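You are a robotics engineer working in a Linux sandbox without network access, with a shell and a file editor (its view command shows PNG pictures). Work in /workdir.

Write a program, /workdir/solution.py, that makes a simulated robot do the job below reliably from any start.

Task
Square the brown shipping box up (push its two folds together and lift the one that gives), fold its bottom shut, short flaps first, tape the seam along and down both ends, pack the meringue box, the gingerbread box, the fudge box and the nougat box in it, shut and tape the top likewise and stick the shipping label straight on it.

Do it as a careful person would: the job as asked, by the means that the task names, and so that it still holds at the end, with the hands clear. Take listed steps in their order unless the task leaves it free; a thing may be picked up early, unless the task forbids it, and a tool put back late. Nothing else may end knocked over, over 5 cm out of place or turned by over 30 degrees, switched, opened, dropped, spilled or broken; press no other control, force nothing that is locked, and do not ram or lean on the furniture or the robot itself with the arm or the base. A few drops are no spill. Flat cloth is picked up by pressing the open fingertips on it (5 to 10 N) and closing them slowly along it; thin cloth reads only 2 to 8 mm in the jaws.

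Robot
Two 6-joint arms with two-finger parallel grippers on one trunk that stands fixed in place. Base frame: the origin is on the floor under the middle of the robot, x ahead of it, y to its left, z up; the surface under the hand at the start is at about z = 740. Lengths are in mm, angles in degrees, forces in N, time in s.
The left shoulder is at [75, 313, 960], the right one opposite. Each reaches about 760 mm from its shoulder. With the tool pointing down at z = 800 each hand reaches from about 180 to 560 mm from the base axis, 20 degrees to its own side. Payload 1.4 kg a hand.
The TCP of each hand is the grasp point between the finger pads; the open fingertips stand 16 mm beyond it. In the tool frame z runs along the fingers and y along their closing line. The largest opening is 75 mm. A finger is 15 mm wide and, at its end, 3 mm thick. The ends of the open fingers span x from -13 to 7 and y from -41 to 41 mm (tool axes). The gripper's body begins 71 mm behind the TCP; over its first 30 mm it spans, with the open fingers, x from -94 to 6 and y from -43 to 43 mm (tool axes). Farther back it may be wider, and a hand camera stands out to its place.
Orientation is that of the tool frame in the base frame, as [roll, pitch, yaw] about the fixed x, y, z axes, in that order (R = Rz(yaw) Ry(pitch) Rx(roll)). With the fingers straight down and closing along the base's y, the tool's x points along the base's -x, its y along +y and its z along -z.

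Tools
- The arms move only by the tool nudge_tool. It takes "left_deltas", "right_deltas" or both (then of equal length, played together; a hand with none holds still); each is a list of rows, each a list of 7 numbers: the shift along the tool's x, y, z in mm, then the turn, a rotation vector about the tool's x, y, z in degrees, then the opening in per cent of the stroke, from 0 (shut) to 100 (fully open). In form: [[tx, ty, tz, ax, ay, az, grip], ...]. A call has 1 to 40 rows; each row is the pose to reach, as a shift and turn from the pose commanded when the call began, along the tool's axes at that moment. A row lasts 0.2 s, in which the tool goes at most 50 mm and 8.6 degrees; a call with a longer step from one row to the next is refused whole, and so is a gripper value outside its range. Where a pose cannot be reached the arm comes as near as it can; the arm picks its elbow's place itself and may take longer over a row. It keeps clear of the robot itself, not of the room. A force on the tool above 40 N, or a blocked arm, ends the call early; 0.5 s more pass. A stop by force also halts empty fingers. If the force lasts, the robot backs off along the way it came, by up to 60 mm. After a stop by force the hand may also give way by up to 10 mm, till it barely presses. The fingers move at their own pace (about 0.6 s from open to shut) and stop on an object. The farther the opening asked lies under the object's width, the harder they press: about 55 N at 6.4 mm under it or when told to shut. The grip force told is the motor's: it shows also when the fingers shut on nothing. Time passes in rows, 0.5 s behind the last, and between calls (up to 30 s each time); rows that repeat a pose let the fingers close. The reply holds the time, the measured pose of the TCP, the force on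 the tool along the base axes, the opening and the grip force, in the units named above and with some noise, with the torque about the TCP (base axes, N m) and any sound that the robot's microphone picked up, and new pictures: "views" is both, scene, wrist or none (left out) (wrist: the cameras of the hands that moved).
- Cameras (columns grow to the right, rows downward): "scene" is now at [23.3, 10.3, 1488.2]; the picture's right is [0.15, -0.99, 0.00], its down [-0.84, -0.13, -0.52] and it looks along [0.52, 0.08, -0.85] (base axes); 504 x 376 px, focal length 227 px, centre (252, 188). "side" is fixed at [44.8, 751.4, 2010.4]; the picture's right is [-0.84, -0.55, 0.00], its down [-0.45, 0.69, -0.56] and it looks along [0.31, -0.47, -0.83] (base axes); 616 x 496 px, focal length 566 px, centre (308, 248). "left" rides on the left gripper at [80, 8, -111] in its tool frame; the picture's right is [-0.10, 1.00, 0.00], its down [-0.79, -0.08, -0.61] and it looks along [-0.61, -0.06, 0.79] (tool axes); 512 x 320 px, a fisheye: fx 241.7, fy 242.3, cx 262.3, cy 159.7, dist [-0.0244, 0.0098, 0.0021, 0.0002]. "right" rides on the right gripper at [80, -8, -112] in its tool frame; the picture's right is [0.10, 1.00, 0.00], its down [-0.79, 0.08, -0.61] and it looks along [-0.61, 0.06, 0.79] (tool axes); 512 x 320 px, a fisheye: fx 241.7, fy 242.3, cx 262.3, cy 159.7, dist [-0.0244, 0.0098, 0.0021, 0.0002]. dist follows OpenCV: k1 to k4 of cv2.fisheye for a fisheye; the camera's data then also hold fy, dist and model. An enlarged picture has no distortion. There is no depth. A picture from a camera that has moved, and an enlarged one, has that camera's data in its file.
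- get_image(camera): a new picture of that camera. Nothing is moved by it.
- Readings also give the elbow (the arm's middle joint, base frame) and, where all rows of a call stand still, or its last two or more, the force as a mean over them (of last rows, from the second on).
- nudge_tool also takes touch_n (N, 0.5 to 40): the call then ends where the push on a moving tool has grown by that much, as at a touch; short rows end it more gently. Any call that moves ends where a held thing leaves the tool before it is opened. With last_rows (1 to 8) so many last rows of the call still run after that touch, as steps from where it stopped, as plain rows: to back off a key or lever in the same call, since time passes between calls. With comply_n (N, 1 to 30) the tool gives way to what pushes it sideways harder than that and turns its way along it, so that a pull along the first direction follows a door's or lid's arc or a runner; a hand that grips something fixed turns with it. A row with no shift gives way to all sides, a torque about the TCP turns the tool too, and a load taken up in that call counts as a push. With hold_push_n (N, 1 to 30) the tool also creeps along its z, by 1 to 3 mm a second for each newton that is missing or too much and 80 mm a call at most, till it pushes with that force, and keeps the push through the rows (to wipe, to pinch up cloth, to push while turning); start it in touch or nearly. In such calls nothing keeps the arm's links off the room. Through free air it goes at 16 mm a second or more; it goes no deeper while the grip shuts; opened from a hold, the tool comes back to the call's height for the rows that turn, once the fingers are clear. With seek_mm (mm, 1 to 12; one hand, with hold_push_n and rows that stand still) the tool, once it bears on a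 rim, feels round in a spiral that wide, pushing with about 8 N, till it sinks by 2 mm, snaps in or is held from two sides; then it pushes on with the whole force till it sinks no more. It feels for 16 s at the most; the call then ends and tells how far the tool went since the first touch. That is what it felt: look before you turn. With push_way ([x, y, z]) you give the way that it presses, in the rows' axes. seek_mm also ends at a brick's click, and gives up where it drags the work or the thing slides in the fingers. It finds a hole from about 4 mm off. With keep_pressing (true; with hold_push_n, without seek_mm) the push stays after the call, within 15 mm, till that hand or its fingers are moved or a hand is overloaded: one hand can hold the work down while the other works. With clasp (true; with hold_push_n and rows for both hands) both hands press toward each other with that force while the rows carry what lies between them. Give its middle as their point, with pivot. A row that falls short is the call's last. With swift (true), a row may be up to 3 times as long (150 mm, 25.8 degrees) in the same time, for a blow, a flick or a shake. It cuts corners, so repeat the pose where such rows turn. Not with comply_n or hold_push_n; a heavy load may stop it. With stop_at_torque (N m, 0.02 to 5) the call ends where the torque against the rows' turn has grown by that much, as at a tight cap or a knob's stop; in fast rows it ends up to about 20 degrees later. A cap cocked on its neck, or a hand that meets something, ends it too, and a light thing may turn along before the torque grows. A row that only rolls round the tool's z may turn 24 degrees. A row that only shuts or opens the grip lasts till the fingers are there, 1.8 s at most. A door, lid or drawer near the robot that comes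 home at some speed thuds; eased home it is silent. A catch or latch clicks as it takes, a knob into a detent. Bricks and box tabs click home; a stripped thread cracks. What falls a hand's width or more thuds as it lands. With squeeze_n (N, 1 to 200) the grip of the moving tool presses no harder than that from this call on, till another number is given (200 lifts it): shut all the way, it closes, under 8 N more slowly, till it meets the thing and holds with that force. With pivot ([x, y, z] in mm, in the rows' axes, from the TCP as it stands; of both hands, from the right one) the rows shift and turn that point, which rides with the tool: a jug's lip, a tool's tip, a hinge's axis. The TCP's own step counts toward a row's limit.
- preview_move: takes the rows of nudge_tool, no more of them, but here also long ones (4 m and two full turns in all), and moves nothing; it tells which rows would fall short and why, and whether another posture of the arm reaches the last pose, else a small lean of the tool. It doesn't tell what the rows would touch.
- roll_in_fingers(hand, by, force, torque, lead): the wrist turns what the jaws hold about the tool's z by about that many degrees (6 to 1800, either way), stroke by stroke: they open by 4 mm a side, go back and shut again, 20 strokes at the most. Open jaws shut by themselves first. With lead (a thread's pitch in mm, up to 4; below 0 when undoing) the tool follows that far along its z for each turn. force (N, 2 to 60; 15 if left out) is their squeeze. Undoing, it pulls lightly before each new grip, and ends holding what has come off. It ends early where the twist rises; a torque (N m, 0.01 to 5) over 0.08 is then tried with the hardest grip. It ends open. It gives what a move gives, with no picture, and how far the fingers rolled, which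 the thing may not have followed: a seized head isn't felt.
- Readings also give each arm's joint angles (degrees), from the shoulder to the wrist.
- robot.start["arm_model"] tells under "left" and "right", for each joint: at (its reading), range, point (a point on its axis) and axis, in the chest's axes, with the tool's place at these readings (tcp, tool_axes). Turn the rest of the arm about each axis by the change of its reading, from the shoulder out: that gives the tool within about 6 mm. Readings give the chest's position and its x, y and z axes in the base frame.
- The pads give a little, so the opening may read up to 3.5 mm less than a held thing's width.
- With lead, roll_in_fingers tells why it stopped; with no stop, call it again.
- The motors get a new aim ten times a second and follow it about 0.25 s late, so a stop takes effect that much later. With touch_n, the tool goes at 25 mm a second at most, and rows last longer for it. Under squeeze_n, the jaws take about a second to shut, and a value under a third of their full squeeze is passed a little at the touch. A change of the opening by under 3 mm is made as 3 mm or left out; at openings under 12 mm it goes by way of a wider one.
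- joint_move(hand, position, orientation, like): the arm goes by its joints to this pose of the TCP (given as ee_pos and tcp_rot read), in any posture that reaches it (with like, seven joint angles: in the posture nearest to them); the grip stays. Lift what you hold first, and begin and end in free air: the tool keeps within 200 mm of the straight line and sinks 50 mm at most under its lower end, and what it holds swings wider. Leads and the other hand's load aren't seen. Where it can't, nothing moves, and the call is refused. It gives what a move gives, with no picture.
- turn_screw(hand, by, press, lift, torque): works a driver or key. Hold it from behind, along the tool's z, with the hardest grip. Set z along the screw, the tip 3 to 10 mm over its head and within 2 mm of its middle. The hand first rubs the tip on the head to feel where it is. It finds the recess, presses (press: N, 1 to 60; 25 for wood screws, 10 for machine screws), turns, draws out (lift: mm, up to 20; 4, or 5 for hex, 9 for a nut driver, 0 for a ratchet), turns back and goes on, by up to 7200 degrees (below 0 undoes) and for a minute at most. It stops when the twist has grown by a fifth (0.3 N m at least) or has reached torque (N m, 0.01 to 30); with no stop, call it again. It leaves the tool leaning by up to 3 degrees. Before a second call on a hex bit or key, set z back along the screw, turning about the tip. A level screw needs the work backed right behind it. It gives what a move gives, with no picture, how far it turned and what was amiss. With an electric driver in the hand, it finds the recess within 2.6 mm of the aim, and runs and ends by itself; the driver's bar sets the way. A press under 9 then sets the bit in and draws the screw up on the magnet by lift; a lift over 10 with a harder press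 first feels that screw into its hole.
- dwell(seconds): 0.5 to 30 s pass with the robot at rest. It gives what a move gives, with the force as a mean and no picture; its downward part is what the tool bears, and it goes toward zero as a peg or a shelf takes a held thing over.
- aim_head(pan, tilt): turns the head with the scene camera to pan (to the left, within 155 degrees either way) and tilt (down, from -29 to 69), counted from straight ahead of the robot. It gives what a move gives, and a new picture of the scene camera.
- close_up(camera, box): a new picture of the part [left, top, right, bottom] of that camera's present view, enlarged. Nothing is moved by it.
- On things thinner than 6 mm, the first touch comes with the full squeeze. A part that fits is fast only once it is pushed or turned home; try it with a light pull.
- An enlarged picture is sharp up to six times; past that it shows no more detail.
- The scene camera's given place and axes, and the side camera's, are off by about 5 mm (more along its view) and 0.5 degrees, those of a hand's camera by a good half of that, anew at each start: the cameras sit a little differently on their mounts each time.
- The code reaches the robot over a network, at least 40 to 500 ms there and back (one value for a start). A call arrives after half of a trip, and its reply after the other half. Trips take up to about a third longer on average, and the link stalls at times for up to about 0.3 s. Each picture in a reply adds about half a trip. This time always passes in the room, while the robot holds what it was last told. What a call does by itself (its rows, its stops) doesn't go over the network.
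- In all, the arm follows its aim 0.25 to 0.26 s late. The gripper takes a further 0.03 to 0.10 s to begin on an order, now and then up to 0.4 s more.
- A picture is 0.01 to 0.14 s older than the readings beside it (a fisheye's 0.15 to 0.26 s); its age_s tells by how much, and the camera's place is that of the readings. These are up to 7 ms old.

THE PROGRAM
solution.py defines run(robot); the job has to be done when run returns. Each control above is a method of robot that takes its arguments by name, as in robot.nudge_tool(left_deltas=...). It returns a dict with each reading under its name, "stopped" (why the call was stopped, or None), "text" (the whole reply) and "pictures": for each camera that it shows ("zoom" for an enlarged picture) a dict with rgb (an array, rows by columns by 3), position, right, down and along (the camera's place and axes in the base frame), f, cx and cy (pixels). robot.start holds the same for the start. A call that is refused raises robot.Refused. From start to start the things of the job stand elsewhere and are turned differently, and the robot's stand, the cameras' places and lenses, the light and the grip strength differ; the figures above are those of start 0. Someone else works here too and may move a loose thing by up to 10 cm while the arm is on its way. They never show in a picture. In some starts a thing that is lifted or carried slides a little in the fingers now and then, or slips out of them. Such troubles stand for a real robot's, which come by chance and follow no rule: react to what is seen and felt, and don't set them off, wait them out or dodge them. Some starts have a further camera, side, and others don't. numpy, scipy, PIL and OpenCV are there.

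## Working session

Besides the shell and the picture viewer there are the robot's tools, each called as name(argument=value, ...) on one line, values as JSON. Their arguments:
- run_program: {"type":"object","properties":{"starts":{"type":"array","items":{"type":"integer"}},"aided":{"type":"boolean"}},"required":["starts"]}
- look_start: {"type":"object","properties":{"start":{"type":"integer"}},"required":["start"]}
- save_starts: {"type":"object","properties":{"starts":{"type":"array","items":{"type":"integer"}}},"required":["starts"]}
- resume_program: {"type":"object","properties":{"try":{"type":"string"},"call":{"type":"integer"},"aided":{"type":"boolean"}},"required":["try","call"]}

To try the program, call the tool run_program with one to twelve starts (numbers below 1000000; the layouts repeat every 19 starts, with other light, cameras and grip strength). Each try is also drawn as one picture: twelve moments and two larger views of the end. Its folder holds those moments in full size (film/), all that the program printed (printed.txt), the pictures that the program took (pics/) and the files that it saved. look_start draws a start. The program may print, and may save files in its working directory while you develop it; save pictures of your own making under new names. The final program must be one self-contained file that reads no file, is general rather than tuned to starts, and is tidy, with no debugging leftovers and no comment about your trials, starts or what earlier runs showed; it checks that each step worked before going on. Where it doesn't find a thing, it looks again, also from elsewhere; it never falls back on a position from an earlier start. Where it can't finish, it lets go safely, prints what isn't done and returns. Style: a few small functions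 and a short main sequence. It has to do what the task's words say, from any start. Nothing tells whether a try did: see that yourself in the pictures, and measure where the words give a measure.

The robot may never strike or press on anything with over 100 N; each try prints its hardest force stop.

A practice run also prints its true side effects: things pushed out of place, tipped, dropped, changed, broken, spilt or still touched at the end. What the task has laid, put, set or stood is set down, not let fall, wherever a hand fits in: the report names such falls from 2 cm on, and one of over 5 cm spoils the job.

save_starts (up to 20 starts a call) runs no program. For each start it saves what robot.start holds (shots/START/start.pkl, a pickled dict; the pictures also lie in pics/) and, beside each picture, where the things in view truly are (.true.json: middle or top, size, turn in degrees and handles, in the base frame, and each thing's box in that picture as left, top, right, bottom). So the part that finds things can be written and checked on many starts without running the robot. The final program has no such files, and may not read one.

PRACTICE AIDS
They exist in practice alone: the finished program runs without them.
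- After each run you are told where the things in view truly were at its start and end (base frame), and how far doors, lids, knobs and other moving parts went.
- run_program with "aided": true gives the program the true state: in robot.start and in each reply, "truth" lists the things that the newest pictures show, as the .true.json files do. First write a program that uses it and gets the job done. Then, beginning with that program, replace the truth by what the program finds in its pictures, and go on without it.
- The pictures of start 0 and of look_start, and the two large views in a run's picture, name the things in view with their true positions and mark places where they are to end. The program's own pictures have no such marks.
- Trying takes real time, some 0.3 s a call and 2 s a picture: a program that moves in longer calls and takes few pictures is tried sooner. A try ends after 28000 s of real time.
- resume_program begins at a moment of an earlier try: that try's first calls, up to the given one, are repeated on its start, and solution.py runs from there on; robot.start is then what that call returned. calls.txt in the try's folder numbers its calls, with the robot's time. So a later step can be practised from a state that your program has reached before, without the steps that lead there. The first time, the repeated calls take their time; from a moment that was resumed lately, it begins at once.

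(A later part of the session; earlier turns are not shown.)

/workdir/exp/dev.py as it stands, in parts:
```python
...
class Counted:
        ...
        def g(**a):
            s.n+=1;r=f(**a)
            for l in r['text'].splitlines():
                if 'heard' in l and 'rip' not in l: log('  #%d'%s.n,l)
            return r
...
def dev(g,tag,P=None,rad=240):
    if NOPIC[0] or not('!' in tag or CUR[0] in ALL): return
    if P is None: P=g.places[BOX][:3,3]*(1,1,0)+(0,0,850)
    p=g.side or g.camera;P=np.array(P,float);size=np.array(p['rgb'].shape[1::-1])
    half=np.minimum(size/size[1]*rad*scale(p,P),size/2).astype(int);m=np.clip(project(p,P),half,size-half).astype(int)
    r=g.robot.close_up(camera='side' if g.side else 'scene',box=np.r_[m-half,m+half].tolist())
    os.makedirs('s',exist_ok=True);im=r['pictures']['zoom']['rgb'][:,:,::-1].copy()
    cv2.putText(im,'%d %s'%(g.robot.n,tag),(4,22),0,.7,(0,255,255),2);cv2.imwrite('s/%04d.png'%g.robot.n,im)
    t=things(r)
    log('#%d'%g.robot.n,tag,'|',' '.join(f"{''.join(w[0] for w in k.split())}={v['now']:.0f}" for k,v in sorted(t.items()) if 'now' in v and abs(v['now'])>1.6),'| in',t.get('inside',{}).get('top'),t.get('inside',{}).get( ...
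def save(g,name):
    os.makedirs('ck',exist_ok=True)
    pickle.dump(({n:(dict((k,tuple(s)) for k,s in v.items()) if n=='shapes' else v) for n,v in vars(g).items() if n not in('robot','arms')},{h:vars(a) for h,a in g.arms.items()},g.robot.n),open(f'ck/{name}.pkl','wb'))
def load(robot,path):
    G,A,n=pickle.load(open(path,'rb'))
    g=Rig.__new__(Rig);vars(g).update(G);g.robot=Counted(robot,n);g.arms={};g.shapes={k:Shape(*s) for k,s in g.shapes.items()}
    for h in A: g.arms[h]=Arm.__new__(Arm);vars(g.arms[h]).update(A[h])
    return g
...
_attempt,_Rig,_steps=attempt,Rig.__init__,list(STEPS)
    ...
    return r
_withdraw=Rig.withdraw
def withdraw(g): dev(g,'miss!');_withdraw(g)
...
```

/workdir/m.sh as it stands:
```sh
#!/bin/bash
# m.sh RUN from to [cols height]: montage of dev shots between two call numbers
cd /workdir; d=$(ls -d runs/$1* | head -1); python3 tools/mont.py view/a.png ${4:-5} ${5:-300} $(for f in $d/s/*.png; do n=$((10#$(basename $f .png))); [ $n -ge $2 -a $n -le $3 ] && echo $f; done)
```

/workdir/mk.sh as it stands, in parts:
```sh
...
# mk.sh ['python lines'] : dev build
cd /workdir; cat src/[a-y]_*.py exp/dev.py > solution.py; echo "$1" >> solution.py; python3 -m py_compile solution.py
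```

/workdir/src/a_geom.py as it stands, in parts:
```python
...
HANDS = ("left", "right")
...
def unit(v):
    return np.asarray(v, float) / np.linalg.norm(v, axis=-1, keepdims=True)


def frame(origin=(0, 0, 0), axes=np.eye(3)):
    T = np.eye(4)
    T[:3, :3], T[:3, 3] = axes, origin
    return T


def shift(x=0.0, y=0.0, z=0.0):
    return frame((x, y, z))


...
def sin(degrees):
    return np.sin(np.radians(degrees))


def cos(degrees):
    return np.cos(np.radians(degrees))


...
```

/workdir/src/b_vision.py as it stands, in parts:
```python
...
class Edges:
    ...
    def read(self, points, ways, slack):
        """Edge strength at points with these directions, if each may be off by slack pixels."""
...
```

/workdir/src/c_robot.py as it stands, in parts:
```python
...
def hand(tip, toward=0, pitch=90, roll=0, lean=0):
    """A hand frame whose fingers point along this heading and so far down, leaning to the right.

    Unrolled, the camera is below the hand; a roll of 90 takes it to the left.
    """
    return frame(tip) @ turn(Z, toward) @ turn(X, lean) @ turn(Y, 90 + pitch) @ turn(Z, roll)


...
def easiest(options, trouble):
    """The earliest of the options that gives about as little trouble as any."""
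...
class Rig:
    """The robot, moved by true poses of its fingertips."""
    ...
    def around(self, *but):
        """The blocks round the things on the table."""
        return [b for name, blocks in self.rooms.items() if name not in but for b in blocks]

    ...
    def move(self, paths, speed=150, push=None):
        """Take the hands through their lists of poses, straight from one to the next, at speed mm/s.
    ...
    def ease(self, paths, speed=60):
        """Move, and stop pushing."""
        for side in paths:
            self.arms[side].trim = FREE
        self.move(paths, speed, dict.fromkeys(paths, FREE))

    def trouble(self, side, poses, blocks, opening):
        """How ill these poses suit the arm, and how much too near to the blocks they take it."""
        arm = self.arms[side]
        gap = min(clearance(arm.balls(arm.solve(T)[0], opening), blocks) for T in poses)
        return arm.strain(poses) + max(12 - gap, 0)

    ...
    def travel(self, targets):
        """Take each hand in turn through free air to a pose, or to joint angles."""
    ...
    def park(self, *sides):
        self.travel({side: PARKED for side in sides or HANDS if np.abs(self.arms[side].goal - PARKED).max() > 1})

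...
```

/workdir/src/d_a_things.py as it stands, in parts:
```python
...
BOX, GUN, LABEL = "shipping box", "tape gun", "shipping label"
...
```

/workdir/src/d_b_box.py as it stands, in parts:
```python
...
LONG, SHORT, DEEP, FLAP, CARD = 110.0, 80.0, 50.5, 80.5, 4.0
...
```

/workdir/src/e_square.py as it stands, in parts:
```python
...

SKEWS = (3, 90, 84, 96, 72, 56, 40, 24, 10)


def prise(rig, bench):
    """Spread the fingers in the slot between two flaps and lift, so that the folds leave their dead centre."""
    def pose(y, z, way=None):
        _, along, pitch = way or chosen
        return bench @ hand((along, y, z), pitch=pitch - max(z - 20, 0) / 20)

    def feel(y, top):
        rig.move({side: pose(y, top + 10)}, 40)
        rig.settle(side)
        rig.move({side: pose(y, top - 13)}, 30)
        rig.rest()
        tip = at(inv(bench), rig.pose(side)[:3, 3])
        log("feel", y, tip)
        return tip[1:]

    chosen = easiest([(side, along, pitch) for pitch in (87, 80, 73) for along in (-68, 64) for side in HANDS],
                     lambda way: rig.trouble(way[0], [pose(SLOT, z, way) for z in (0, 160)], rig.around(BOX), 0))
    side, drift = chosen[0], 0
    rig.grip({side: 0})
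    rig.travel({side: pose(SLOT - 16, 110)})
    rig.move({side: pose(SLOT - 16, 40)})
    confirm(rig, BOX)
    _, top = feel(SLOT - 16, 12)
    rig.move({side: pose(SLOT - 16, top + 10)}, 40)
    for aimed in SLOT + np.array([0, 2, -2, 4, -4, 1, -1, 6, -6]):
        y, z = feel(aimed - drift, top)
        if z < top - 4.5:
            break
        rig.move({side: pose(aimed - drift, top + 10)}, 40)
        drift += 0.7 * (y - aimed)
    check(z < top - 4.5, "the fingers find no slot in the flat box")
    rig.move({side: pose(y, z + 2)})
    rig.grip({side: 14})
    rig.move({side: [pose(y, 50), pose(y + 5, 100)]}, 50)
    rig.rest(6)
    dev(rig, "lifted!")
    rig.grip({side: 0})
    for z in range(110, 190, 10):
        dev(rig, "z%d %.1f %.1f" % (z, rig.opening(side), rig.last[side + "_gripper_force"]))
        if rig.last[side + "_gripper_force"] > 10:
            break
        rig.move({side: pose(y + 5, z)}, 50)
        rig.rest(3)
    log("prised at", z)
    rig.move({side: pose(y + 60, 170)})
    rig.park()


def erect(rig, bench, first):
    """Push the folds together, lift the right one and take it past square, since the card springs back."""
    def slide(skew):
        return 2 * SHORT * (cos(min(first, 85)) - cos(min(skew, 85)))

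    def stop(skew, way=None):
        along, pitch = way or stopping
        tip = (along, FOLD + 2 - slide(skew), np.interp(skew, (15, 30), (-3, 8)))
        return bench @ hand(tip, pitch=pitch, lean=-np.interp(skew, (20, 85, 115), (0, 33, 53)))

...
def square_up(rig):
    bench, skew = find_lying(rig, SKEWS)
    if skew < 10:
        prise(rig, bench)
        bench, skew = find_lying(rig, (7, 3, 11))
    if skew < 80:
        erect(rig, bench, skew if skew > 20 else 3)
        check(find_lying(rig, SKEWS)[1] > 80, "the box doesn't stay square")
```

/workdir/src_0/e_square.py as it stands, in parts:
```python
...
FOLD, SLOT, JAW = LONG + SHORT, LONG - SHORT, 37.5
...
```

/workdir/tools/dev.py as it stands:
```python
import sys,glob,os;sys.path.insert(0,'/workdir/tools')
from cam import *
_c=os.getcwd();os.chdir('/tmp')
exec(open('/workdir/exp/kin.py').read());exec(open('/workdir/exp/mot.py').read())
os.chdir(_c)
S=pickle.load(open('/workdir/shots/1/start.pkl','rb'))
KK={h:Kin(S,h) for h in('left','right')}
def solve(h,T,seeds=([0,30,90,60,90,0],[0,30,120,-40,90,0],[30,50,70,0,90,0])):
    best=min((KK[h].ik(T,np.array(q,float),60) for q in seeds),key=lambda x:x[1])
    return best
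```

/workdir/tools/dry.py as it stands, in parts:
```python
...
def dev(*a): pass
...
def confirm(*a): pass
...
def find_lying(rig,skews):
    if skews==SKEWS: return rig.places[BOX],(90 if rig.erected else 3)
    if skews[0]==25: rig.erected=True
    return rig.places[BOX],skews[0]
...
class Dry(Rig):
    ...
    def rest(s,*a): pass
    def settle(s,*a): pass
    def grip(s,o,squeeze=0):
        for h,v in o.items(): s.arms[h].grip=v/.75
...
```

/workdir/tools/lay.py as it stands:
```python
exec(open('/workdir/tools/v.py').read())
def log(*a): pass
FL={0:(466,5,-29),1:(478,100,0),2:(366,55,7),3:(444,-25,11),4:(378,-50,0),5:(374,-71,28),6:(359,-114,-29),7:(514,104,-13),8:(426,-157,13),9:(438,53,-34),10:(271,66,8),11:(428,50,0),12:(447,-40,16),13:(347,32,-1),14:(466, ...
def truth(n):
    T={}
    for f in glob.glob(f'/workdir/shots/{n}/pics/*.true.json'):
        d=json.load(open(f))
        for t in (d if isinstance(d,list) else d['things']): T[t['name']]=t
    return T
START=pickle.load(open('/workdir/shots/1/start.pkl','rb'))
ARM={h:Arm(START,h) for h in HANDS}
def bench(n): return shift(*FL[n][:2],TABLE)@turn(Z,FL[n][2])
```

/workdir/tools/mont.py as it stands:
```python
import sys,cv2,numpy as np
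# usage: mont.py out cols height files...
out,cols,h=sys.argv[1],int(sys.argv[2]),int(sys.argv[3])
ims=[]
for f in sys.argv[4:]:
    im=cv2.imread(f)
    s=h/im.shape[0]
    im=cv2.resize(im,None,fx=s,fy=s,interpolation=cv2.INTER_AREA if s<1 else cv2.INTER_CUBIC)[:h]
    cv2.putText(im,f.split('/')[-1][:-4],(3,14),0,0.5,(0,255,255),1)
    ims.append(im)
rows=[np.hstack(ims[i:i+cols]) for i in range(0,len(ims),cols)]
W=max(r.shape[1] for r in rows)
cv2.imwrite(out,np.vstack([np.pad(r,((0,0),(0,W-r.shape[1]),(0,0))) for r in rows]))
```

```bash
cd /workdir; nproc; free -g | head -2; grep -v "^feel" runs/086_start15/log.txt | cut -c1-220 | sed -n 1,200p
```

```text
2
               total        used        free      shared  buff/cache   available
Mem:               3           0           3           0           0           3
== 0 look_round call 0 t=0 13:59
search 3 [425.5  38.2 740. ] -0.4 0.31
search 3 [426.1  58.3 740. ] -0.3 0.51
camera z -3.5626978778224156
found shipping label [531.6 357.5 815. ] 0.0 0.81 0.96
found tape gun [ 345.4 -256.4  769. ] -2.1 0.79 0.81
found meringue box [404.1 498.4 740. ] -13.5 0.67 0.86
found gingerbread box [438.2 327.2 740. ] -64.0 0.71 0.83
found fudge box [ 381.3 -414.1  740. ] 7.5 0.57 0.83
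found nougat box [ 535.2 -383.   740. ] -48.8 0.58 0.94
== 1 calibrate call 16 t=5 14:00
cal 8 0.7283948992427108 [ 0.2  0.2  0.8 -0.2 -0.7 -2.7  1.2  7.2  3.7]
== 2 calibrate call 48 t=71 14:01
cal 9 0.842235175812829 [ -0.6  -0.1   0.1  -2.7  -2.    1.4 -12.3   3.   -4.5]
== 3 square_up call 80 t=125 14:01
search 3 [424.2  57.8 740. ] -0.4 0.48
easiest 0 ['left', -68, 87] 0.0
confirm shipping box [0.5 0.7 0. ] 0.1 0.51
#103 lifted! | bbf=-6 bw=154 lbf=-6 lw=26 rw=26 | in [377.0, 120.0, 858.0] -88.0 | tips [354.1  94.7 839.7] [ 256.6 -482.2  997.2]
prised at 170
search 3 [435.   72.8 740. ] 0.1 0.49
easiest 10 [-38, 70] 3.3
easiest 0 [-15, 85, 22] 0.0
confirm shipping box [0.6 0.4 0. ] 0.0 0.49
#130 squeeze! | bw=175 lw=5 rw=5 | in [394.0, 151.0, 823.0] -90.0 | tips [393.9 270.6 742. ] [418.3 -92.  750.9]
search 25 [431.5  59.3 740. ] -1.1 0.39
STOP stopped in row 4 (left hand): the force on the tool passed its limit at 40 N (the readings are from after the stop); the commanded pose is now the measured one []
MISS square_up stopped in row 4 (left hand): the force on the tool passed its limit at 40 N (the readings are from after the stop); the commanded pose is now the measured one
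#139 miss! | bw=131 lw=49 rw=49 | in [397.0, 80.0, 834.0] -90.0 | tips [393.7 191.3 743.1] [ 422.7 -104.3  880. ]
UNREACH 1 right 0 [17.6 35.5 46.4 89.1 74.7 19.5]
UNREACH 2 right 0 [17.6 37.6 40.1 93.4 74.7 19.5]
search 10 [434.2  17.4 740. ] 5.5 0.3
search 3 [441.9   9.  740. ] 6.3 0.36
easiest 0 ['left', -68, 87] 0.0
confirm shipping box [-2.4 -3.4  0. ] 0.8 0.43
MISS square_up the fingers find no slot in the flat box
#219 miss! | bw=178 lw=2 rw=2 | in [385.0, 80.0, 823.0] -86.0 | tips [368.8  30.6 755.6] [ 255.6 -482.1  996.5]
search 3 [430.3  11.5 740. ] 3.5 0.47
easiest 0 ['left', -68, 87] 0.0
confirm shipping box [0.4 0.8 0. ] 0.2 0.51
MISS square_up the fingers find no slot in the flat box
#298 miss! | bw=178 lw=2 rw=2 | in [386.0, 87.0, 823.0] -88.0 | tips [359.   34.  756.5] [ 255.6 -483.2  997.4]
search 3 [429.9  17.3 740. ] 1.9 0.48
easiest 0 ['left', -68, 87] 0.0
confirm shipping box [0.3 0.4 0. ] 0.2 0.51
#375 lifted! | bw=174 lw=6 rw=6 | in [385.0, 96.0, 823.0] -88.0 | tips [360.7  58.4 839.3] [ 255.3 -484.1  997.9]
prised at 110
search 7 [428.3  26.  740. ] 1.7 0.48
easiest 0 [-15, 85] 0.0
easiest 22 [-38, 54, 22] 3.7
confirm shipping box [ 0.3 -0.6  0. ] 0.0 0.5
#393 squeeze! | bw=176 lw=4 rw=4 | in [386.0, 101.0, 823.0] -88.0 | tips [405.2 218.2 740.2] [ 396.8 -141.5  752. ]
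search 25 [430.4  16.7 740. ] 1.9 0.48
#409 held! | bw=45 lw=135 rw=135 | in [394.0, -37.0, 823.0] -90.0 | tips [ 261.2  489.2 1000.4] [394.3 -27.3 849.6]
search 90 [ 434.6 -102.   740. ] -0.0 0.53
== 4 stand_up call 412 t=645 14:08
search 90 [ 434.8 -103.2  740. ] -0.0 0.53
easiest 0 -5 0.0
easiest 0 45 0.0
confirm shipping box [ 0.5 -0.1  0. ] 0.1 0.55
#426 lift! | bw=87 lw=93 rw=93 | in [389.0, -29.0, 902.0] -86.0 | tips [385.8  92.6 897.3] [ 404.5 -131.1  897.2]
#430 turned! | bw=87 lw=93 rw=93 | in [384.0, -20.0, 945.0] -78.0 | tips [353.6  99.4 930.1] [ 412.  -118.8  938. ]
search 90 [399.1  -7.4 871. ] 15.1 0.44
search 94 [401.8  -5.3 871. ] 11.3 0.53
flaps (0, 0, 0, 0)
== 5 fold_short call 439 t=699 14:09
search 90 [399.   -7.4 871. ] 14.9 0.43
search 94 [401.6  -5.5 871. ] 11.5 0.52
flaps (3, 0, 0, 0)
easiest 0 -5 0.0
confirm shipping box [-0.3 -0.2  0. ] 0.1 0.54
#464 held! | bw=88 lbf=135 lw=92 rbf=135 rw=92 | in [405.0, -14.0, 916.0] -78.0 | tips [382.9  59.3 876.4] [418.3 -73.  872.1]
search 90 [401.   -5.3 871. ] 12.6 0.48
search 90 [401.4  -5.5 871. ] 12.5 0.49
flaps (0, 87, 0, 78)
== 6 fold_long call 469 t=762 14:10
search 90 [401.   -5.2 871. ] 12.6 0.47
search 94 [403.4  -3.8 871. ] 8.9 0.49
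flaps (0, 81, 0, 81)
easiest 0 -5 0.0
confirm shipping box [-0.1  0.1  0. ] 0.2 0.48
#504 flat! | bbf=41 btf=2 bw=88 fbf=10 lbf=88 lw=92 rbf=84 rw=92 | in [371.0, 2.0, 918.0] -85.0 | tips [398.8 115.9 998.8] [441.5  -2.3 941. ]
MISS fold_long the fingers missed the flap
#516 miss! | bbf=64 btf=-2 bw=90 fbf=9 lbf=88 lw=90 rbf=88 rw=90 | in [357.0, 0.0, 916.0] -80.0 | tips [297.8  65.7 968.6] [428.6  -8.2 930.8]
search 90 [366.5   6.3 871. ] 11.7 0.44
search 90 [366.3   6.3 871. ] 11.6 0.47
flaps (0, 81, 45, 81)
easiest 0 -5 0.0
#540 moved! | bbf=43 bw=90 lbf=87 lw=90 rbf=86 rw=90 | in [404.0, -14.0, 917.0] -75.0 | tips [316.9  -2.5 973.5] [ 259.3 -482.9  996.5]
search 90 [400.8  -7.4 871. ] 14.9 0.47
search 90 [400.8  -7.5 871. ] 14.9 0.47
flaps (0, 81, 45, 81)
easiest 0 -5 0.0
#550 flat! | bbf=45 bw=90 fbf=7 lbf=87 lw=90 rbf=87 rw=90 | in [324.0, -36.0, 915.0] -73.0 | tips [ 261.2  486.9 1001.3] [408.6 -19.8 927.1]
MISS fold_long the fingers missed the flap
#563 miss! | bbf=44 bw=90 lbf=86 lw=90 rbf=87 rw=90 | in [322.0, -39.0, 916.0] -75.0 | tips [308.5  60.7 960.4] [414.6 -21.8 912.9]
search 90 [388.6 -15.  871. ] 14.8 0.18
search 90 [388.7 -14.6 871. ] 14.6 0.25
flaps (72, 81, 84, 81)
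search 90 [322.2 -31.5 871. ] 14.5 0.4
search 90 [319.5 -31.8 871. ] 14.8 0.47
flaps (0, 81, 45, 81)
easiest 0 -5 0.0
#591 moved! | bbf=43 bw=90 ftf=5 lbf=86 lw=90 rbf=87 rw=90 | in [406.0, -15.0, 917.0] -75.0 | tips [317.5  -2.1 972.1] [ 262.9 -485.7  996.3]
search 90 [402.4  -7.7 871. ] 14.9 0.46
search 90 [402.6  -7.8 871. ] 14.8 0.46
flaps (0, 81, 45, 81)
easiest 0 -5 0.0
#601 flat! | bbf=90 btf=3 bw=90 ftf=5 lbf=90 lw=90 rbf=90 rw=90 | in [413.0, -12.0, 916.0] -75.0 | tips [ 260.6  485.1 1000. ] [419.7 -14.1 919.9]
easiest 0 -5 0.0
#622 moved! | bbf=52 bw=90 fbf=45 ftf=5 lbf=87 lw=90 rbf=88 rw=90 | in [442.0, -26.0, 921.0] -29.0 | tips [347.  -18.  968.1] [ 397.8  -18.3 1032.7]
route left 8 (0, 25) 17.050173936042526 106.62882713770631
search 90 [433.7 -18.  871. ] 60.1 0.53
search 90 [434.2 -17.5 871. ] 60.3 0.53
flaps (42, 88, 51, 88)
== 7 tape call 628 t=1083 14:15
search 90 [434.1 -18.  871. ] 59.7 0.52
search 90 [434.  -17.2 871. ] 60.2 0.52
flaps (42, 88, 51, 88)
easiest 0 -5 0.0
found tape gun [ 346.  -256.5  769. ] -1.8 0.79 0.83
easiest 0  0.0
confirm tape gun [-4.2 -7.9  0. ] 0.2 0.75
see gun right [ 1.8  3.9 -1.1] [-0.   2.2  1.8] 0.81
see gun right [-4.9  0.8  0.1] [ 0.   0.5 -5.6] 0.79
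see gun left [ 0.7 -3.3 -0.3] [ 0.  -1.1 -0.5] 0.73
see gun right [ 5.2  1.  -1.5] [-0.  -0.2  3.4] 0.78
confirm shipping box [ 1.9 -0.   0. ] 0.3 0.46
#713 shut! 0.8 | bbf=90 bw=90 fbf=90 ftf=5 lbf=90 lw=90 rbf=90 | in [437.0, -24.0, 916.0] -30.0 | tips [379.4  14.8 924.3] [ 621.8 -113.5 1128.8]
(-140.0, -68, 97, 0, 0) [-140.2   -2.9  -65. ] trim [-0.3  0.4 -2.6] 0 0
(-127.0, -68, 97, 0, 0) [-138.9   -1.3  -71.5] trim [2.7 1.3 2.4] 0 0
(-126.0, -68, 97, 9, 0) [-67.7  -0.8 -67.8] trim [0.  1.4 2.4] 0 0
(-126.0, -68, 97, 9, 0) [-65.8   0.6 -66.7] trim [-0.   1.2  2.2] 0 0
(-126.0, -57, 97, 9, 0) [-66.1   0.8 -58.2] trim [0.  1.1 2.3] 1 0
(-126.0, -46, 97, 9, 0) [-65.9   1.2 -46.7] trim [0.  0.9 2.3] 2 0
(-126.0, -35, 97, 9, 0) [-66.    1.7 -34.6] trim [0.  0.5 2.2] 2 0
(-126.0, -24, 97, 9, 0) [-65.8   1.8 -26. ] trim [0.  0.3 2.3] 3 0
(-126.0, -13, 97, 9, 0) [-65.7   1.1 -12.4] trim [0.  0.  2.2] 3 0
(-126.0, -8, 97, 5, 0) [-65.3   0.8  -2.7] trim [-0.  -2.4 -1. ] 3 0
(-127.0, -6, 97, 0.01, 0) [-114.8   -3.8   -2.9] trim [-0.   0.4 -1.3] 3 0
(-128.0, 20, 97, 0, 0) [-124.     1.5   17.8] trim [-1.   0.9 -0.2] 3 0
(-99, 18, 97, 0, 0) [-103.7   -1.9   16. ] trim [-0.   1.4  1. ] 3 0
(-99, 12.0, 97, 0, 2) [-97.    1.9   5.9] trim [-0.1 -0.1 -0. ] 3 0
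(-99, 12.0, 97, 0, 6) [-95.8   1.5  -3.7] trim [-0.6 -2.6 -0. ] 3 0
(-99, 12.0, 97, 0, 11) [-94.2   4.2 -27.2] trim [-0.8 -5.9 -0. ] 3 0
  #757 heard: snap
(-87, 12.0, np.float64(93.20253164556962), 0, 11) [-79.7   7.6 -42.7] trim [-0.9 -5.9 -0. ] 3 1
(-75, 12.0, np.float64(89.40506329113924), 0, 11) [-70.4  11.6 -42.3] trim [-0.7 -6.  -0. ] 3 1
(-63, 12.0, np.float64(85.60759493670886), 0, 11) [-69.5  13.3 -41.2] trim [-0.2 -6.  -0. ] 3 1
(-51, 12.0, np.float64(81.81012658227849), 0, 11) [-68.4  14.6 -36.9] trim [ 0.5 -6.  -0. ] 3 1
(-39, 12.0, np.float64(78.0126582278481), 0, 11) [-65.9  15.8 -34.2] trim [ 1.2 -5.9 -0. ] 3 1
(-27, 12.0, np.float64(74.21518987341773), 0, 11) [-41.2  17.5 -33.8] trim [ 1.1 -5.9 -0. ] 4 1
(-15, 12.0, np.float64(70.78571428571429), 0, 11) [-24.7  19.3 -34.8] trim [ 0.7 -6.  -0. ] 4 1
#764 mid! | bbf=90 bw=91 fbf=90 lbf=90 lw=89 rbf=90 rw=89 | in [341.0, 30.0, 916.0] -32.0 | tips [380.6  16.7 924.6] [ 434.7   -6.4 1076.3]
(-3, 12.0, np.float64(67.87142857142857), 0, 11) [ 28.1  31.  -53.6] trim [-1.2 -5.9 -0. ] 4 1
(9, 12.0, np.float64(64.95714285714286), 0, 11) [ 24.5  32.3 -48.3] trim [-1.7 -5.8 -0. ] 4 1
  #769 heard: snap
(21, 12.0, np.float64(62.042857142857144), 0, 11) [ 22.3  29.8 -39.1] trim [-1.6 -5.8 -0. ] 4 2
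(33, 12.0, np.float64(59.128571428571426), 0, 11) [ 24.7  23.9 -26.9] trim [-1.3 -5.9 -0. ] 4 2
(45, 12.0, np.float64(56.214285714285715), 0, 11) [ 31.9  14.2 -11.6] trim [-0.8 -5.9 -0. ] 4 2
(57, 12.0, np.float64(53.88), 0, 11) [ 48.6  13.4 -13. ] trim [-0.8 -6.  -0. ] 4 2
(69, 12.0, np.float64(51.96), 0, 11) [54.6 10.4 -4.7] trim [-0.1 -6.  -0. ] 4 2
(81, 12.0, np.float64(50.04), 0, 11) [63.2  3.3  6.9] trim [ 1.7 -5.   0. ] 4 2
(93, 12.0, np.float64(48.12), 0, 11) [74.4 -1.1 14.5] trim [ 4.1 -2.7  0. ] 4 2
(105, 12.0, np.float64(47.0), 0, 11) [86.1  2.9 11.9] trim [ 5.8 -1.3  0. ] 4 2
(106, 13.0, 47, 0, 0.01) [93.6 -4.6 29.5] trim [4.5 4.  0. ] 4 2
(134.0, 14.0, 47, 0, 0) [105.1   2.1  42.5] trim [ 3.9 -1.  -4.4] 4 2
(132.0, -15, 47, 0, 0) [97.6 -2.3 23. ] trim [ 3.3 -1.5 -4.8] 4 2
(126.0, -15, 47, -2, 0) [92.3 -1.  18.7] trim [-0.  -4.  -4.4] 4 2
(126.0, -15, 47, -5, 0) [87.4  1.5 17.2] trim [-0.  -4.3 -4.2] 4 2
(126.0, -15, 47, -9, 0) [76.6 15.7  5.2] trim [-0.  -4.8 -3.6] 4 2
(126.0, -27, 47, -9, 0) [71.2 15.7 -3.9] trim [-0.  -4.8 -3.6] 4 2
(126.0, -40, 47, -9, 0) [ 69.3  13.2 -11.7] trim [-0.  -4.7 -3.7] 4 2
(126.0, -53, 47, -9, 0) [ 66.6  12.  -16.9] trim [-0.  -4.6 -3.9] 4 2
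(126.0, -66, 47, -9, 0) [ 63.6  10.1 -24.1] trim [-0.  -4.5 -4. ] 4 2
#815 down! | bbf=52 fbf=53 ftf=4 lbf=89 lw=88 rbf=89 rw=88 | in [272.0, 143.0, 916.0] 1.0 | tips [455.9  75.3 851.8] [ 272.9   83.  1043.4]
(126.0, -66, 53, -6, 0) [ 67.5   5.7 -28.3] trim [-0.  -4.4 -4.1] 4 2
(126.0, -66, 59, -6, 0) [ 67.2   3.8 -34.2] trim [-0.  -4.4 -4.1] 4 2
route right 11 (0, 29) 14.020649472106555 99.14537995163207
search 90 [450.3 -15.9 871. ] 72.4 0.06
search 90 [436.9  -1.1 871. ] 84.0 0.09
flaps (90, 90, 90, 90)
search 90 [335.1 170.3 871. ] 95.0 0.32
search 90 [319.4 168.9 871. ] 94.6 0.45
flaps (90, 90, 90, 90)
tape [  3.   2.  12.  -1.  -0.   1.  -1.  10. -22. -24. -23. -22. -23. -22.  -4.  -0.  -0.   1.  -3.  -4.   5.   2.   2.  -1.]
see gun right [5.6 0.9 6.6] [-0.  15.4 -2.8] 0.71
see gun right [-6.   2.9 -0.5] [-0.   1.1 -5. ] 0.74
see gun left [6.8 0.4 3.3] [-0.  -2.1  2.3] 0.77
see gun right [8.8 0.5 1.5] [-0.  -0.7  2.5] 0.81
UNREACH 1 right travel [32.4 66.9 13.6 14.9 29.   5.7] 36.54425365272414
confirm shipping box [-0.2  1.3  0. ] 0.5 0.44
#896 shut! 0.6 | bbf=90 bw=92 fbf=90 ftf=8 lbf=90 lw=88 rbf=90 | in [319.0, 156.0, 916.0] 5.0 | tips [254.7 162.  924.1] [ 504.3  181.7 1119. ]
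UNREACH 2 right 2 [32.5 63.2 22.9  9.3 29.1  5.7]
(-140.0, -68, 97, 0, 0) [-139.1   -1.   -67.9] trim [-0.3 -0.2 -2.4] 4 2
(-127.0, -68, 97, 0, 0) [-134.3   -2.6  -71.3] trim [1.6 1.3 1.3] 4 2
(-126.0, -68, 97, 12, 0) [-112.8   -4.   -65.9] trim [0.  1.8 1.2] 0 0
(-126.0, -68, 97, 12, 0) [-113.8   -4.3  -65.5] trim [-0.   2.4  1.1] 0 0
(-126.0, -57, 97, 12, 0) [-113.9   -1.6  -60.2] trim [0.  2.8 1.5] 0 0
(-126.0, -46, 97, 12, 0) [-113.3   -1.2  -53.9] trim [0.  3.2 2.3] 0 0
```

```bash
cd /workdir; ./m.sh 086_start15 500 900 5 330; ls runs/086_start15; sed -n 705,722p runs/086_start15/calls.txt | cut -c1-400
```

```text
calls.txt
ck
film
film.png
log.txt
pics
printed.txt
s
solution.py
705 1214.8 s nudge_tool
706 1215.8 s nudge_tool
707 1217.5 s nudge_tool
708 1218.9 s nudge_tool
709 1220.3 s nudge_tool
710 1221.7 s nudge_tool
711 1223.1 s nudge_tool
712 1224.5 s nudge_tool
713 1224.7 s close_up
714 1227.5 s nudge_tool
715 1229.0 s nudge_tool
716 1230.4 s nudge_tool
717 1231.8 s nudge_tool
718 1233.2 s nudge_tool
719 1234.7 s nudge_tool
720 1236.1 s nudge_tool
721 1237.5 s nudge_tool
722 1238.9 s nudge_tool
```

View /workdir/view/a.png

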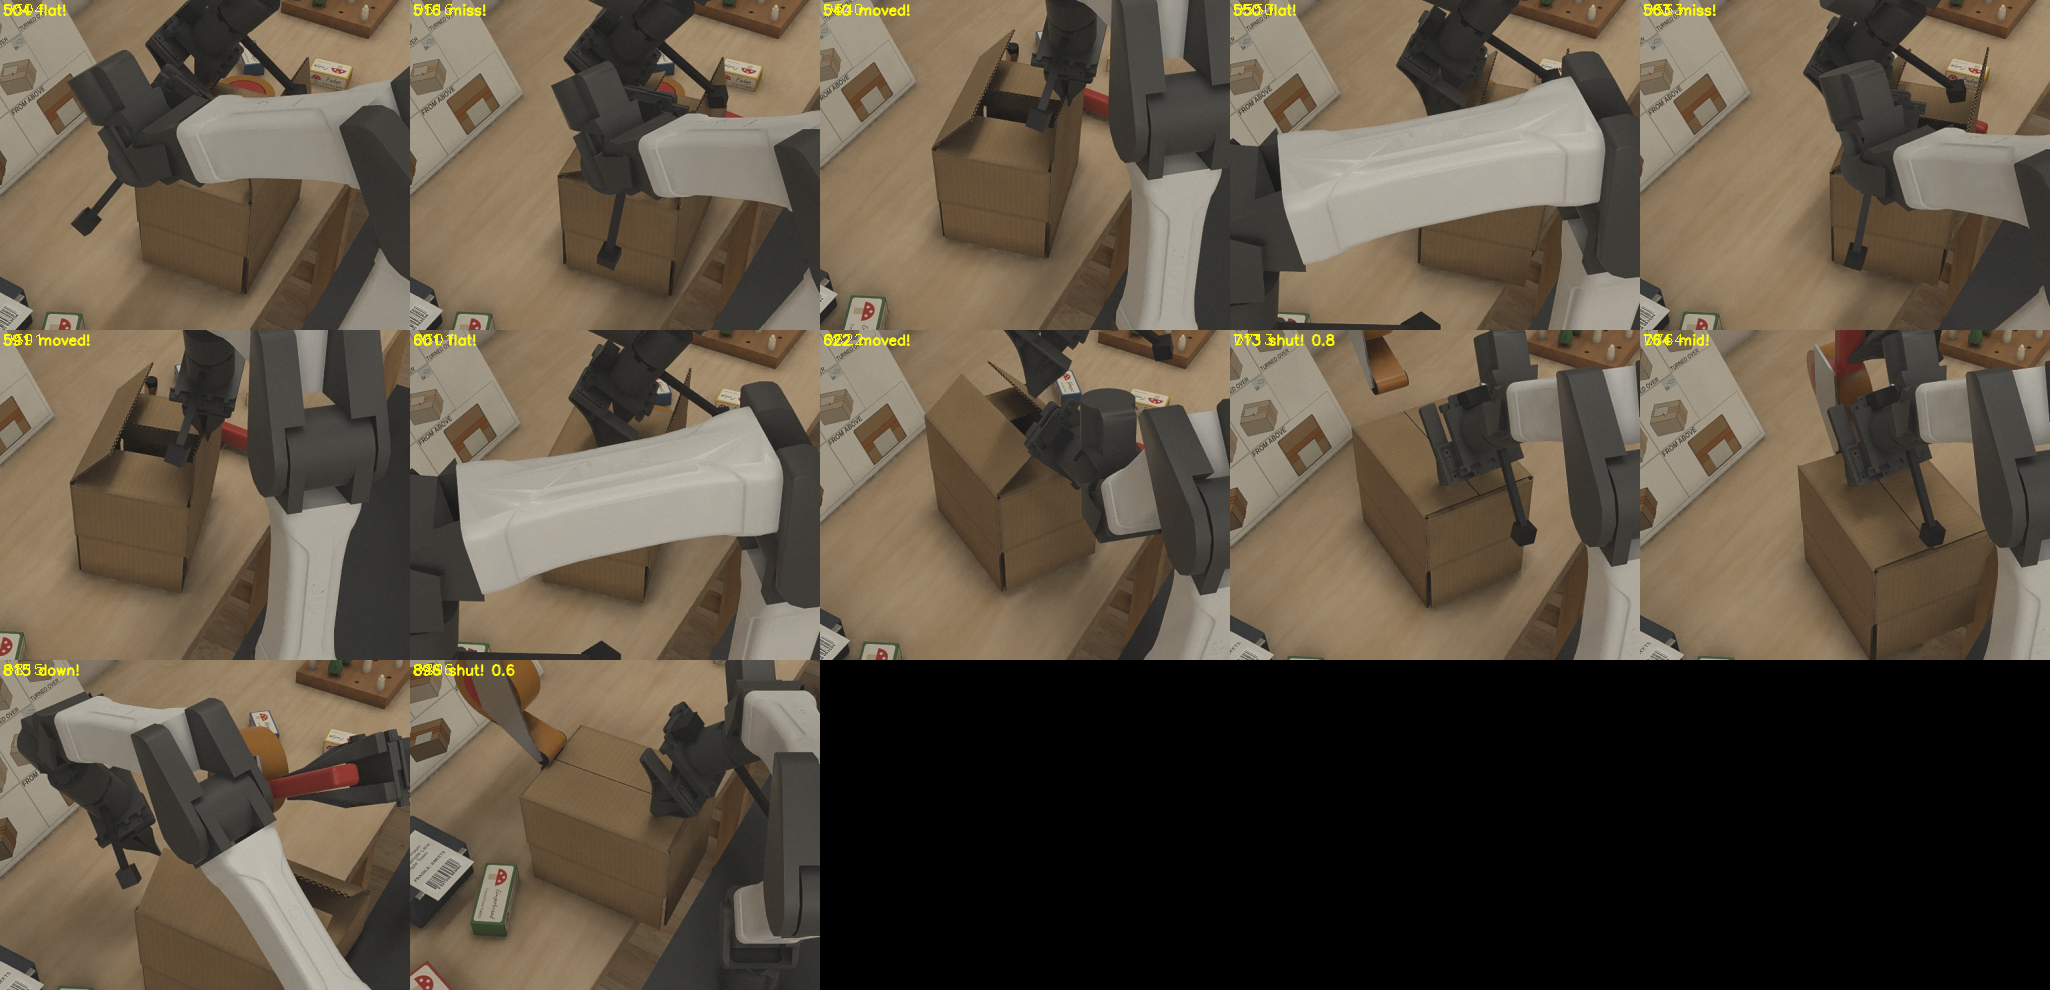

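```bash
cd /workdir; ./m.sh 086_start15 100 140 3 480; sed -n 128,140p runs/086_start15/calls.txt; cat tools/dry.py; cat runs/086_start15/printed.txt | tail -5
```

```text
128 225.8 s dwell
129 227.2 s nudge_tool
130 227.3 s close_up
131 228.8 s nudge_tool
132 230.4 s nudge_tool
133 230.5 s close_up
134 233.4 s nudge_tool
135 234.8 s nudge_tool
136 236.6 s nudge_tool
137 237.4 s joint_move
138 238.2 s joint_move
139 238.3 s close_up
140 239.2 s joint_move
exec(open('/workdir/tools/lay.py').read())
import collections,inspect
GUNS={6:(389,-410,18),7:(387,-248,20),8:(486,-410,-6),9:(413,-232,-4),12:(420,-330,0),17:(505,-290,0)}
for n in range(114,124):
    s,r,z,w,q=pickle.load(open(f'/workdir/runs/085_start{n}/out.pkl','rb'))
    if n%19 in GUNS:
        G=locate(Edges(z[2]),SHAPES[GUN].lines,spot(z[2],SHAPES[GUN])[0][0],(8,8,0,0,0,8),SHAPES[GUN].solids)[0];GUNS[n%19]=(*G[:2,3],heading(G[:3,0]))
EASEL=670
def layout(n):
    T=truth(n);L={}
    for k in SWEETS: L[k]=shift(*T[k]['centre'][:2],TABLE)@turn(Z,T[k]['yaw'])
    L[LABEL]=shift(*T[LABEL]['centre'])@turn(Z,T[LABEL]['yaw']+90)
    g=GUNS.get(n) or (*T['red tape gun']['handles'][0][:2],T['red tape gun']['yaw'])
    L[GUN]=shift(*g[:2],TABLE+29)@turn(Z,g[2]);return L
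def dev(*a): pass
def unreach(*a): pass
def check(*a): pass
def confirm(*a): pass
def find(rig,name): return rig.places[name]
def find_lying(rig,skews):
    if skews==SKEWS: return rig.places[BOX],(90 if rig.erected else 3)
    if skews[0]==25: rig.erected=True
    return rig.places[BOX],skews[0]
def find_box(rig,upper,lower,flaps=()):
    S=rig.places[BOX]@shift(z=TABLE+(LID if lower==SHUT else BRIM)-rig.places[BOX][2,3])
    return rig.remember(BOX,S,None,[box_room(upper)]),upper
def see_gun(rig,side): return rig.pose(side)@inv(rig.arms[side].grasp)
def tape_gaps(*a): return 0
def label_shows(rig,g,s): return g,0.7
class Dry(Rig):
    def __init__(s,n):
        s.robot=type('R',(),{'start':START});Rig.__init__(s,s.robot);s.erected=False;s.worst={};s.step='';s.notes=[]
        for a in s.arms.values(): a.read=a.goal=a.told=PARKED.copy()
        for k,T in layout(n).items(): s.remember(k,T,SHAPES[k])
        s.remember(BOX,bench(n),lying(3))
    def rest(s,*a): pass
    def settle(s,*a): pass
    def grip(s,o,squeeze=0):
        for h,v in o.items(): s.arms[h].grip=v/.75
    def bad(s,k,v,lim):
        if v<lim:
            f=[f for f in inspect.stack(0) if 'src/' in f.filename and 'c_robot' not in f.filename][0]
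            key=(s.step,k)
            if v<s.worst.get(key,(99,))[0]: s.worst[key]=(v,f'{f.function}:{f.lineno}')
    def play(s,commands,**o):
        for i in range(len(next(iter(commands.values())))):
            for h in commands: s.arms[h].read=QS[h].pop(0)
            B={h:a.balls(a.read) for h,a in s.arms.items()}
            for h in commands:
                a=s.arms[h];b=B[h]
                for k,bl in s.rooms.items():
                    if k not in(BOX,a.thing,s.target) or 0: s.bad(h[0]+'-'+k[:3],clearance(b,bl),6)
                s.bad(h[0]+'-easel',clearance(b,[block(shift(EASEL,0,TABLE)@turn(Y,30),(0,-450,0),(300,450,300))]),0)
                s.bad(h[0]+'-trunk',clearance(b[13:],TRUNK),5)
                s.bad(h[0]+'-limit',np.minimum(a.read-a.limits[0],a.limits[1]-a.read).min(),2)
                s.bad(h[0]+'-table',(b[:,2]-b[:,3])[:len(b)-len(a.held)].min()-TABLE,-16)
            l,r=(B[h][:len(B[h])-len(s.arms[h].held)] for h in HANDS)
            s.bad('arms',(np.linalg.norm(l[:,None,:3]-r[:,:3],axis=2)-l[:,3:]-r[:,3]).min(),10)
        for h in commands: s.arms[h].told=commands[h][-1]
QS={h:[] for h in HANDS};RIG=[None]
_cmd,_solve=Arm.command,Arm.solve
def command(a,q):
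    QS['left' if a is RIG[0].arms['left'] else 'right'].append(q);return _cmd(a,q)
Arm.command=command
def unreach(side,miss,*q):
    RIG[0].bad(side[0]+'-reach',-(q[1] if miss=='travel' else miss),-1)
def log(*a):
    if a[0]=='easiest' and a[-1]>12: RIG[0].notes.append((RIG[0].step,*a[2:]))
def dry(n,steps):
    g=RIG[0]=Dry(n)
    for i,(name,step,*a) in enumerate(STEPS):
        if i<3 or i>max(steps): continue
        g.step='%d%s'%(i,step.__name__[:6]);g.target={pack:a and a[0],stick_label:LABEL,tape:GUN,put_gun:GUN}.get(step)
        if i in steps: step(g,*a)
        else:
            if step==square_up: g.remember(BOX,g.places[BOX]@shift(y=-146),lying(90))
            elif step==pack: g.rooms.pop(a[0])
            elif step!=put_gun: g.remember(BOX,station(g,*(TAPING if step in(fold_long,tape,turn_over) else FOLDING)),None,[box_room()])
    return g
if __name__=='__main__' and len(sys.argv)>1:
    for n in eval(sys.argv[1]):
        g=dry(n,eval(sys.argv[2]) if len(sys.argv)>2 else range(30))
        print(n,'; '.join(f'{s} {k} {v:.0f} {w}' for (s,k),(v,w) in g.worst.items()),g.notes or '',flush=True)
Stopped, because the standing box can't be made out. Not done: turn the box over; pack the meringue box; pack the gingerbread box; pack the fudge box; pack the nougat box; fold the top's short flaps; fold the top's long flaps; tape the top; put the tape gun back; stick the label on
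```

View /workdir/view/a.png

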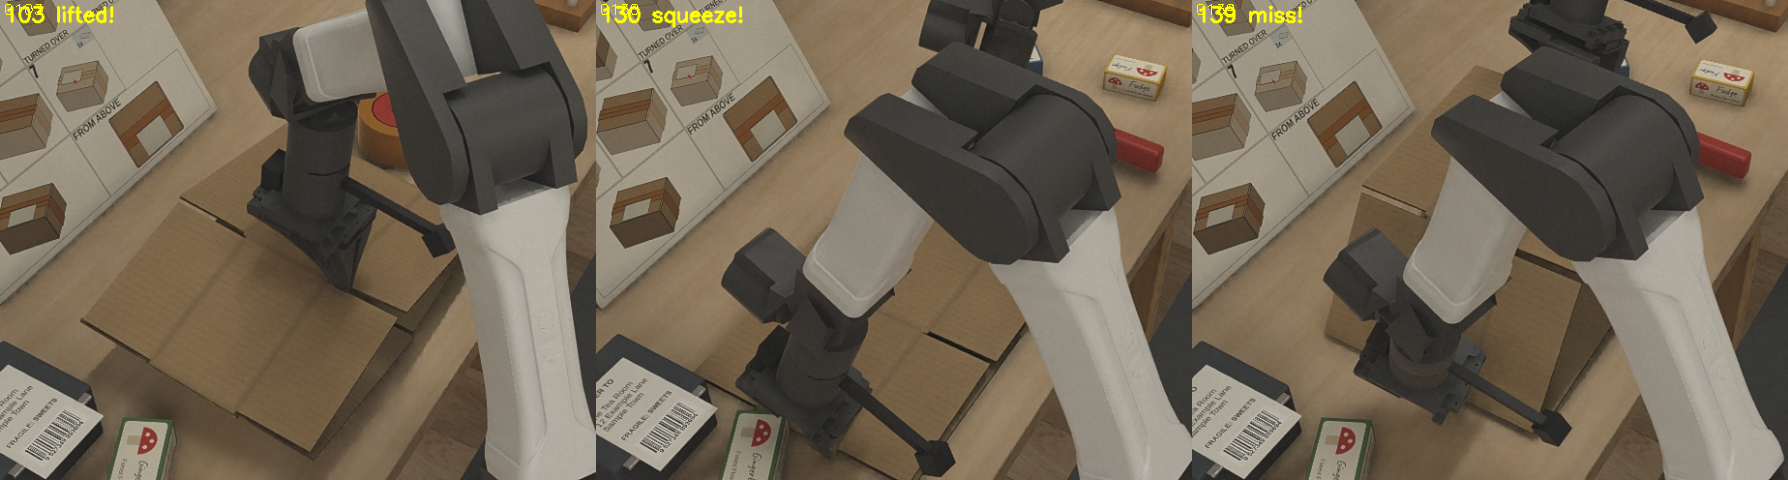

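```bash
cd /workdir; cat tools/sub.py; python3 - <<'E'
import re
s=open('src/e_square.py').read()
a=s.index('def prise'); b=s.index('def erect')
new='''def prise(rig, bench):
    """Hook a finger into the slot between the upper flaps and raise the left wall, to take the folds off their dead centre."""
    def stop(angle, way=None):
        along, pitch, lean = way or stopping
        return bench @ hand((along, FOLD + 2, -3), pitch=pitch, lean=-max(lean, angle / 3))

    def hook(angle, short=0, way=None):
        along, pitch = way or hooking
        edge = (along, FOLD - (2 * SHORT - CARD) * cos(angle) - short, CARD + (2 * SHORT - CARD) * sin(angle))
        return bench @ hand(edge, pitch=pitch, lean=np.interp(angle, (2, 42), (22, 5))) @ shift(0, 17, 5)

    def clasp(angle, speed):
        way = unit(stop(angle)[:3, 3] - hook(angle)[:3, 3]) * 5
        rig.move({"left": stop(angle), "right": hook(angle)}, speed, {"left": -way * (1, 1, 0) - 2 * Z, "right": way + Z})

    left, others = bench[:3, 1], rig.around(BOX)
    hooking = easiest([(along, pitch) for pitch in (85, 75, 65, 95) for along in (-88, 88)],
                      lambda way: rig.trouble("right", [hook(2, 20, way), hook(42, 0, way)], others, 34))
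    ways = [(np.sign(hooking[0]) * along, pitch, lean) for along in (75, 40, 105, 10) for lean in (10, 0) for pitch in (80, 92, 68, 56)]
    stopping = easiest(ways, lambda way: rig.trouble("left", [frame(8 * left) @ stop(2, way), stop(42, way)], others, 0))
    beside = {"left": frame(8 * left) @ stop(2), "right": shift(z=8) @ hook(2, 20)}
    rig.grip({"left": 0, "right": 34})
    rig.travel({side: shift(z=100) @ T for side, T in beside.items()})
    rig.move({side: shift(z=22) @ T for side, T in beside.items()})
    confirm(rig, BOX)
    rig.settle(*HANDS)
    rig.move(beside, 40)
    rig.move({"left": stop(2), "right": hook(2, 17)}, 40, {"left": -2 * Z, "right": -5 * Z})
    dev(rig, "on")
    rig.move({"left": stop(2), "right": hook(2)}, 20, {"left": -4 * left - 2 * Z, "right": 5 * left - 4 * Z})
    dev(rig, "in!")
    for angle in (2, 12, 22, 32, 42):
        clasp(angle, 50)
        dev(rig, "up")
    rig.rest(8)
    dev(rig, "held!")
    for angle in (30, 18):
        clasp(angle, 60)
    rig.ease({"left": stop(18), "right": hook(18)})
    rig.move({"left": frame(90 * Z + 8 * left) @ stop(2), "right": hook(18, 4) @ shift(z=-90)}, 80)
    rig.park()
    dev(rig, "rest!")


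'''
s=s[:a]+new+s[b:]
s=s.replace("np.interp(skew, (15, 30), (-3, 8))","np.interp(skew, (15, 30, 55), (-3, 8, 13))")
s=s.replace("SKEWS = (3, 90, 84, 96, 72, 56, 40, 24, 10)","SKEWS = (3, 90, 20, 50, 84, 96, 72, 61, 40, 30, 11)")
s=s.replace("find_lying(rig, (7, 3, 11))","find_lying(rig, (7, 15, 3, 11, 20))")
open('src/e_square.py','w').write(s)
s=open('exp/dev.py').read()
s=s.replace("g.pose('left')[:3,3],g.pose('right')[:3,3])","g.pose('left')[:3,3],g.pose('right')[:3,3],'| F',np.round(g.last['left_force']).astype(int),np.round(g.last['right_force']).astype(int))")
s=s.replace("_withdraw=Rig.withdraw","""NO=int(os.getcwd().split('start')[-1].split('_')[0]) if 'start' in os.getcwd() else -1
_calibrate=calibrate
def calibrate(g,side):
    f='/workdir/cache/%d_%s.npy'%(NO,side)
    if os.path.exists(f): g.arms[side].error=np.load(f);return
    _calibrate(g,side);np.save(f,g.arms[side].error)
for _i in (1,2): _steps[_i]=(_steps[_i][0],calibrate,_steps[_i][2])
_withdraw=Rig.withdraw""")
open('exp/dev.py','w').write(s)
import pickle,numpy as np,os
os.makedirs('cache',exist_ok=True)
for n in (1,2,4,15):
    G,A,k=pickle.load(open(f'runs/086_start{n}/ck/03.pkl','rb'))
    for h in A: np.save(f'cache/{n}_{h}.npy',A[h]['error']); print(n,h,A[h]['error'].round(1))
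E
time python3 tools/dry.py 'range(19)' '[3]'
```

```text
def sub(p,*pairs):
    p='/workdir/'+p;s=open(p).read()
    for a,b in zip(pairs[::2],pairs[1::2]):
        assert a in s,(p,a)
        s=s.replace(a,b)
    open(p,'w').write(s)
1 left [ 0.   0.2  0.7  0.3 -1.2 -1.9 -5.  -2.3  1.3]
1 right [ -0.6   0.1   0.1  -4.   -1.1   2.7 -26.1  -7.4  -1.2]
2 left [ 0.5 -0.1  1.   0.5  0.4 -2.5  3.6 -0.6  2.1]
2 right [ -0.1  -0.    0.9  -2.7   0.    5.8 -11.7  -4.7   1.6]
4 left [-0.2  0.1  0.8  1.7  0.4 -1.2  2.6 -4.6  0.9]
4 right [ 1.   0.2  0.6 -2.5  0.6 -1.6 -8.3 -5.5  2.6]
15 left [ 0.2  0.2  0.8 -0.2 -0.7 -2.7  1.2  7.2  3.7]
15 right [ -0.6  -0.1   0.1  -2.7  -2.    1.4 -12.3   3.   -4.5]
0 3square r-reach -21 clasp:20; 3square l-reach -7 erect:90; 3square l-limit 0 erect:90 [('3square', [-88, 65], np.float64(33.5))]
1 3square r-reach -23 clasp:20 [('3square', [-88, 65], np.float64(29.2))]
2  
3 3square r-limit 0 erect:97 
4  
5 3square r-tap 5 erect:79 
6  
7 3square r-reach -81 clasp:20; 3square l-shi 5 erect:79; 3square l-reach -4 erect:90; 3square l-limit 0 erect:90 [('3square', [-88, 65], np.float64(87.7))]
8 3square r-limit 2 erect:97 
9 3square r-reach -61 clasp:20; 3square r-limit 2 clasp:20; 3square l-limit 1 erect:90 [('3square', [-88, 85], np.float64(72.3))]
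10  
11  
12  
13  
14 3square r-tap -1 erect:79 [('3square', [35, 70, 14], np.float64(15.1))]
15  
16 3square l-reach -3 erect:75; 3square l-shi 2 erect:79 
17  
18  
real	0m12.982s
user	0m12.592s
sys	0m0.520s
```

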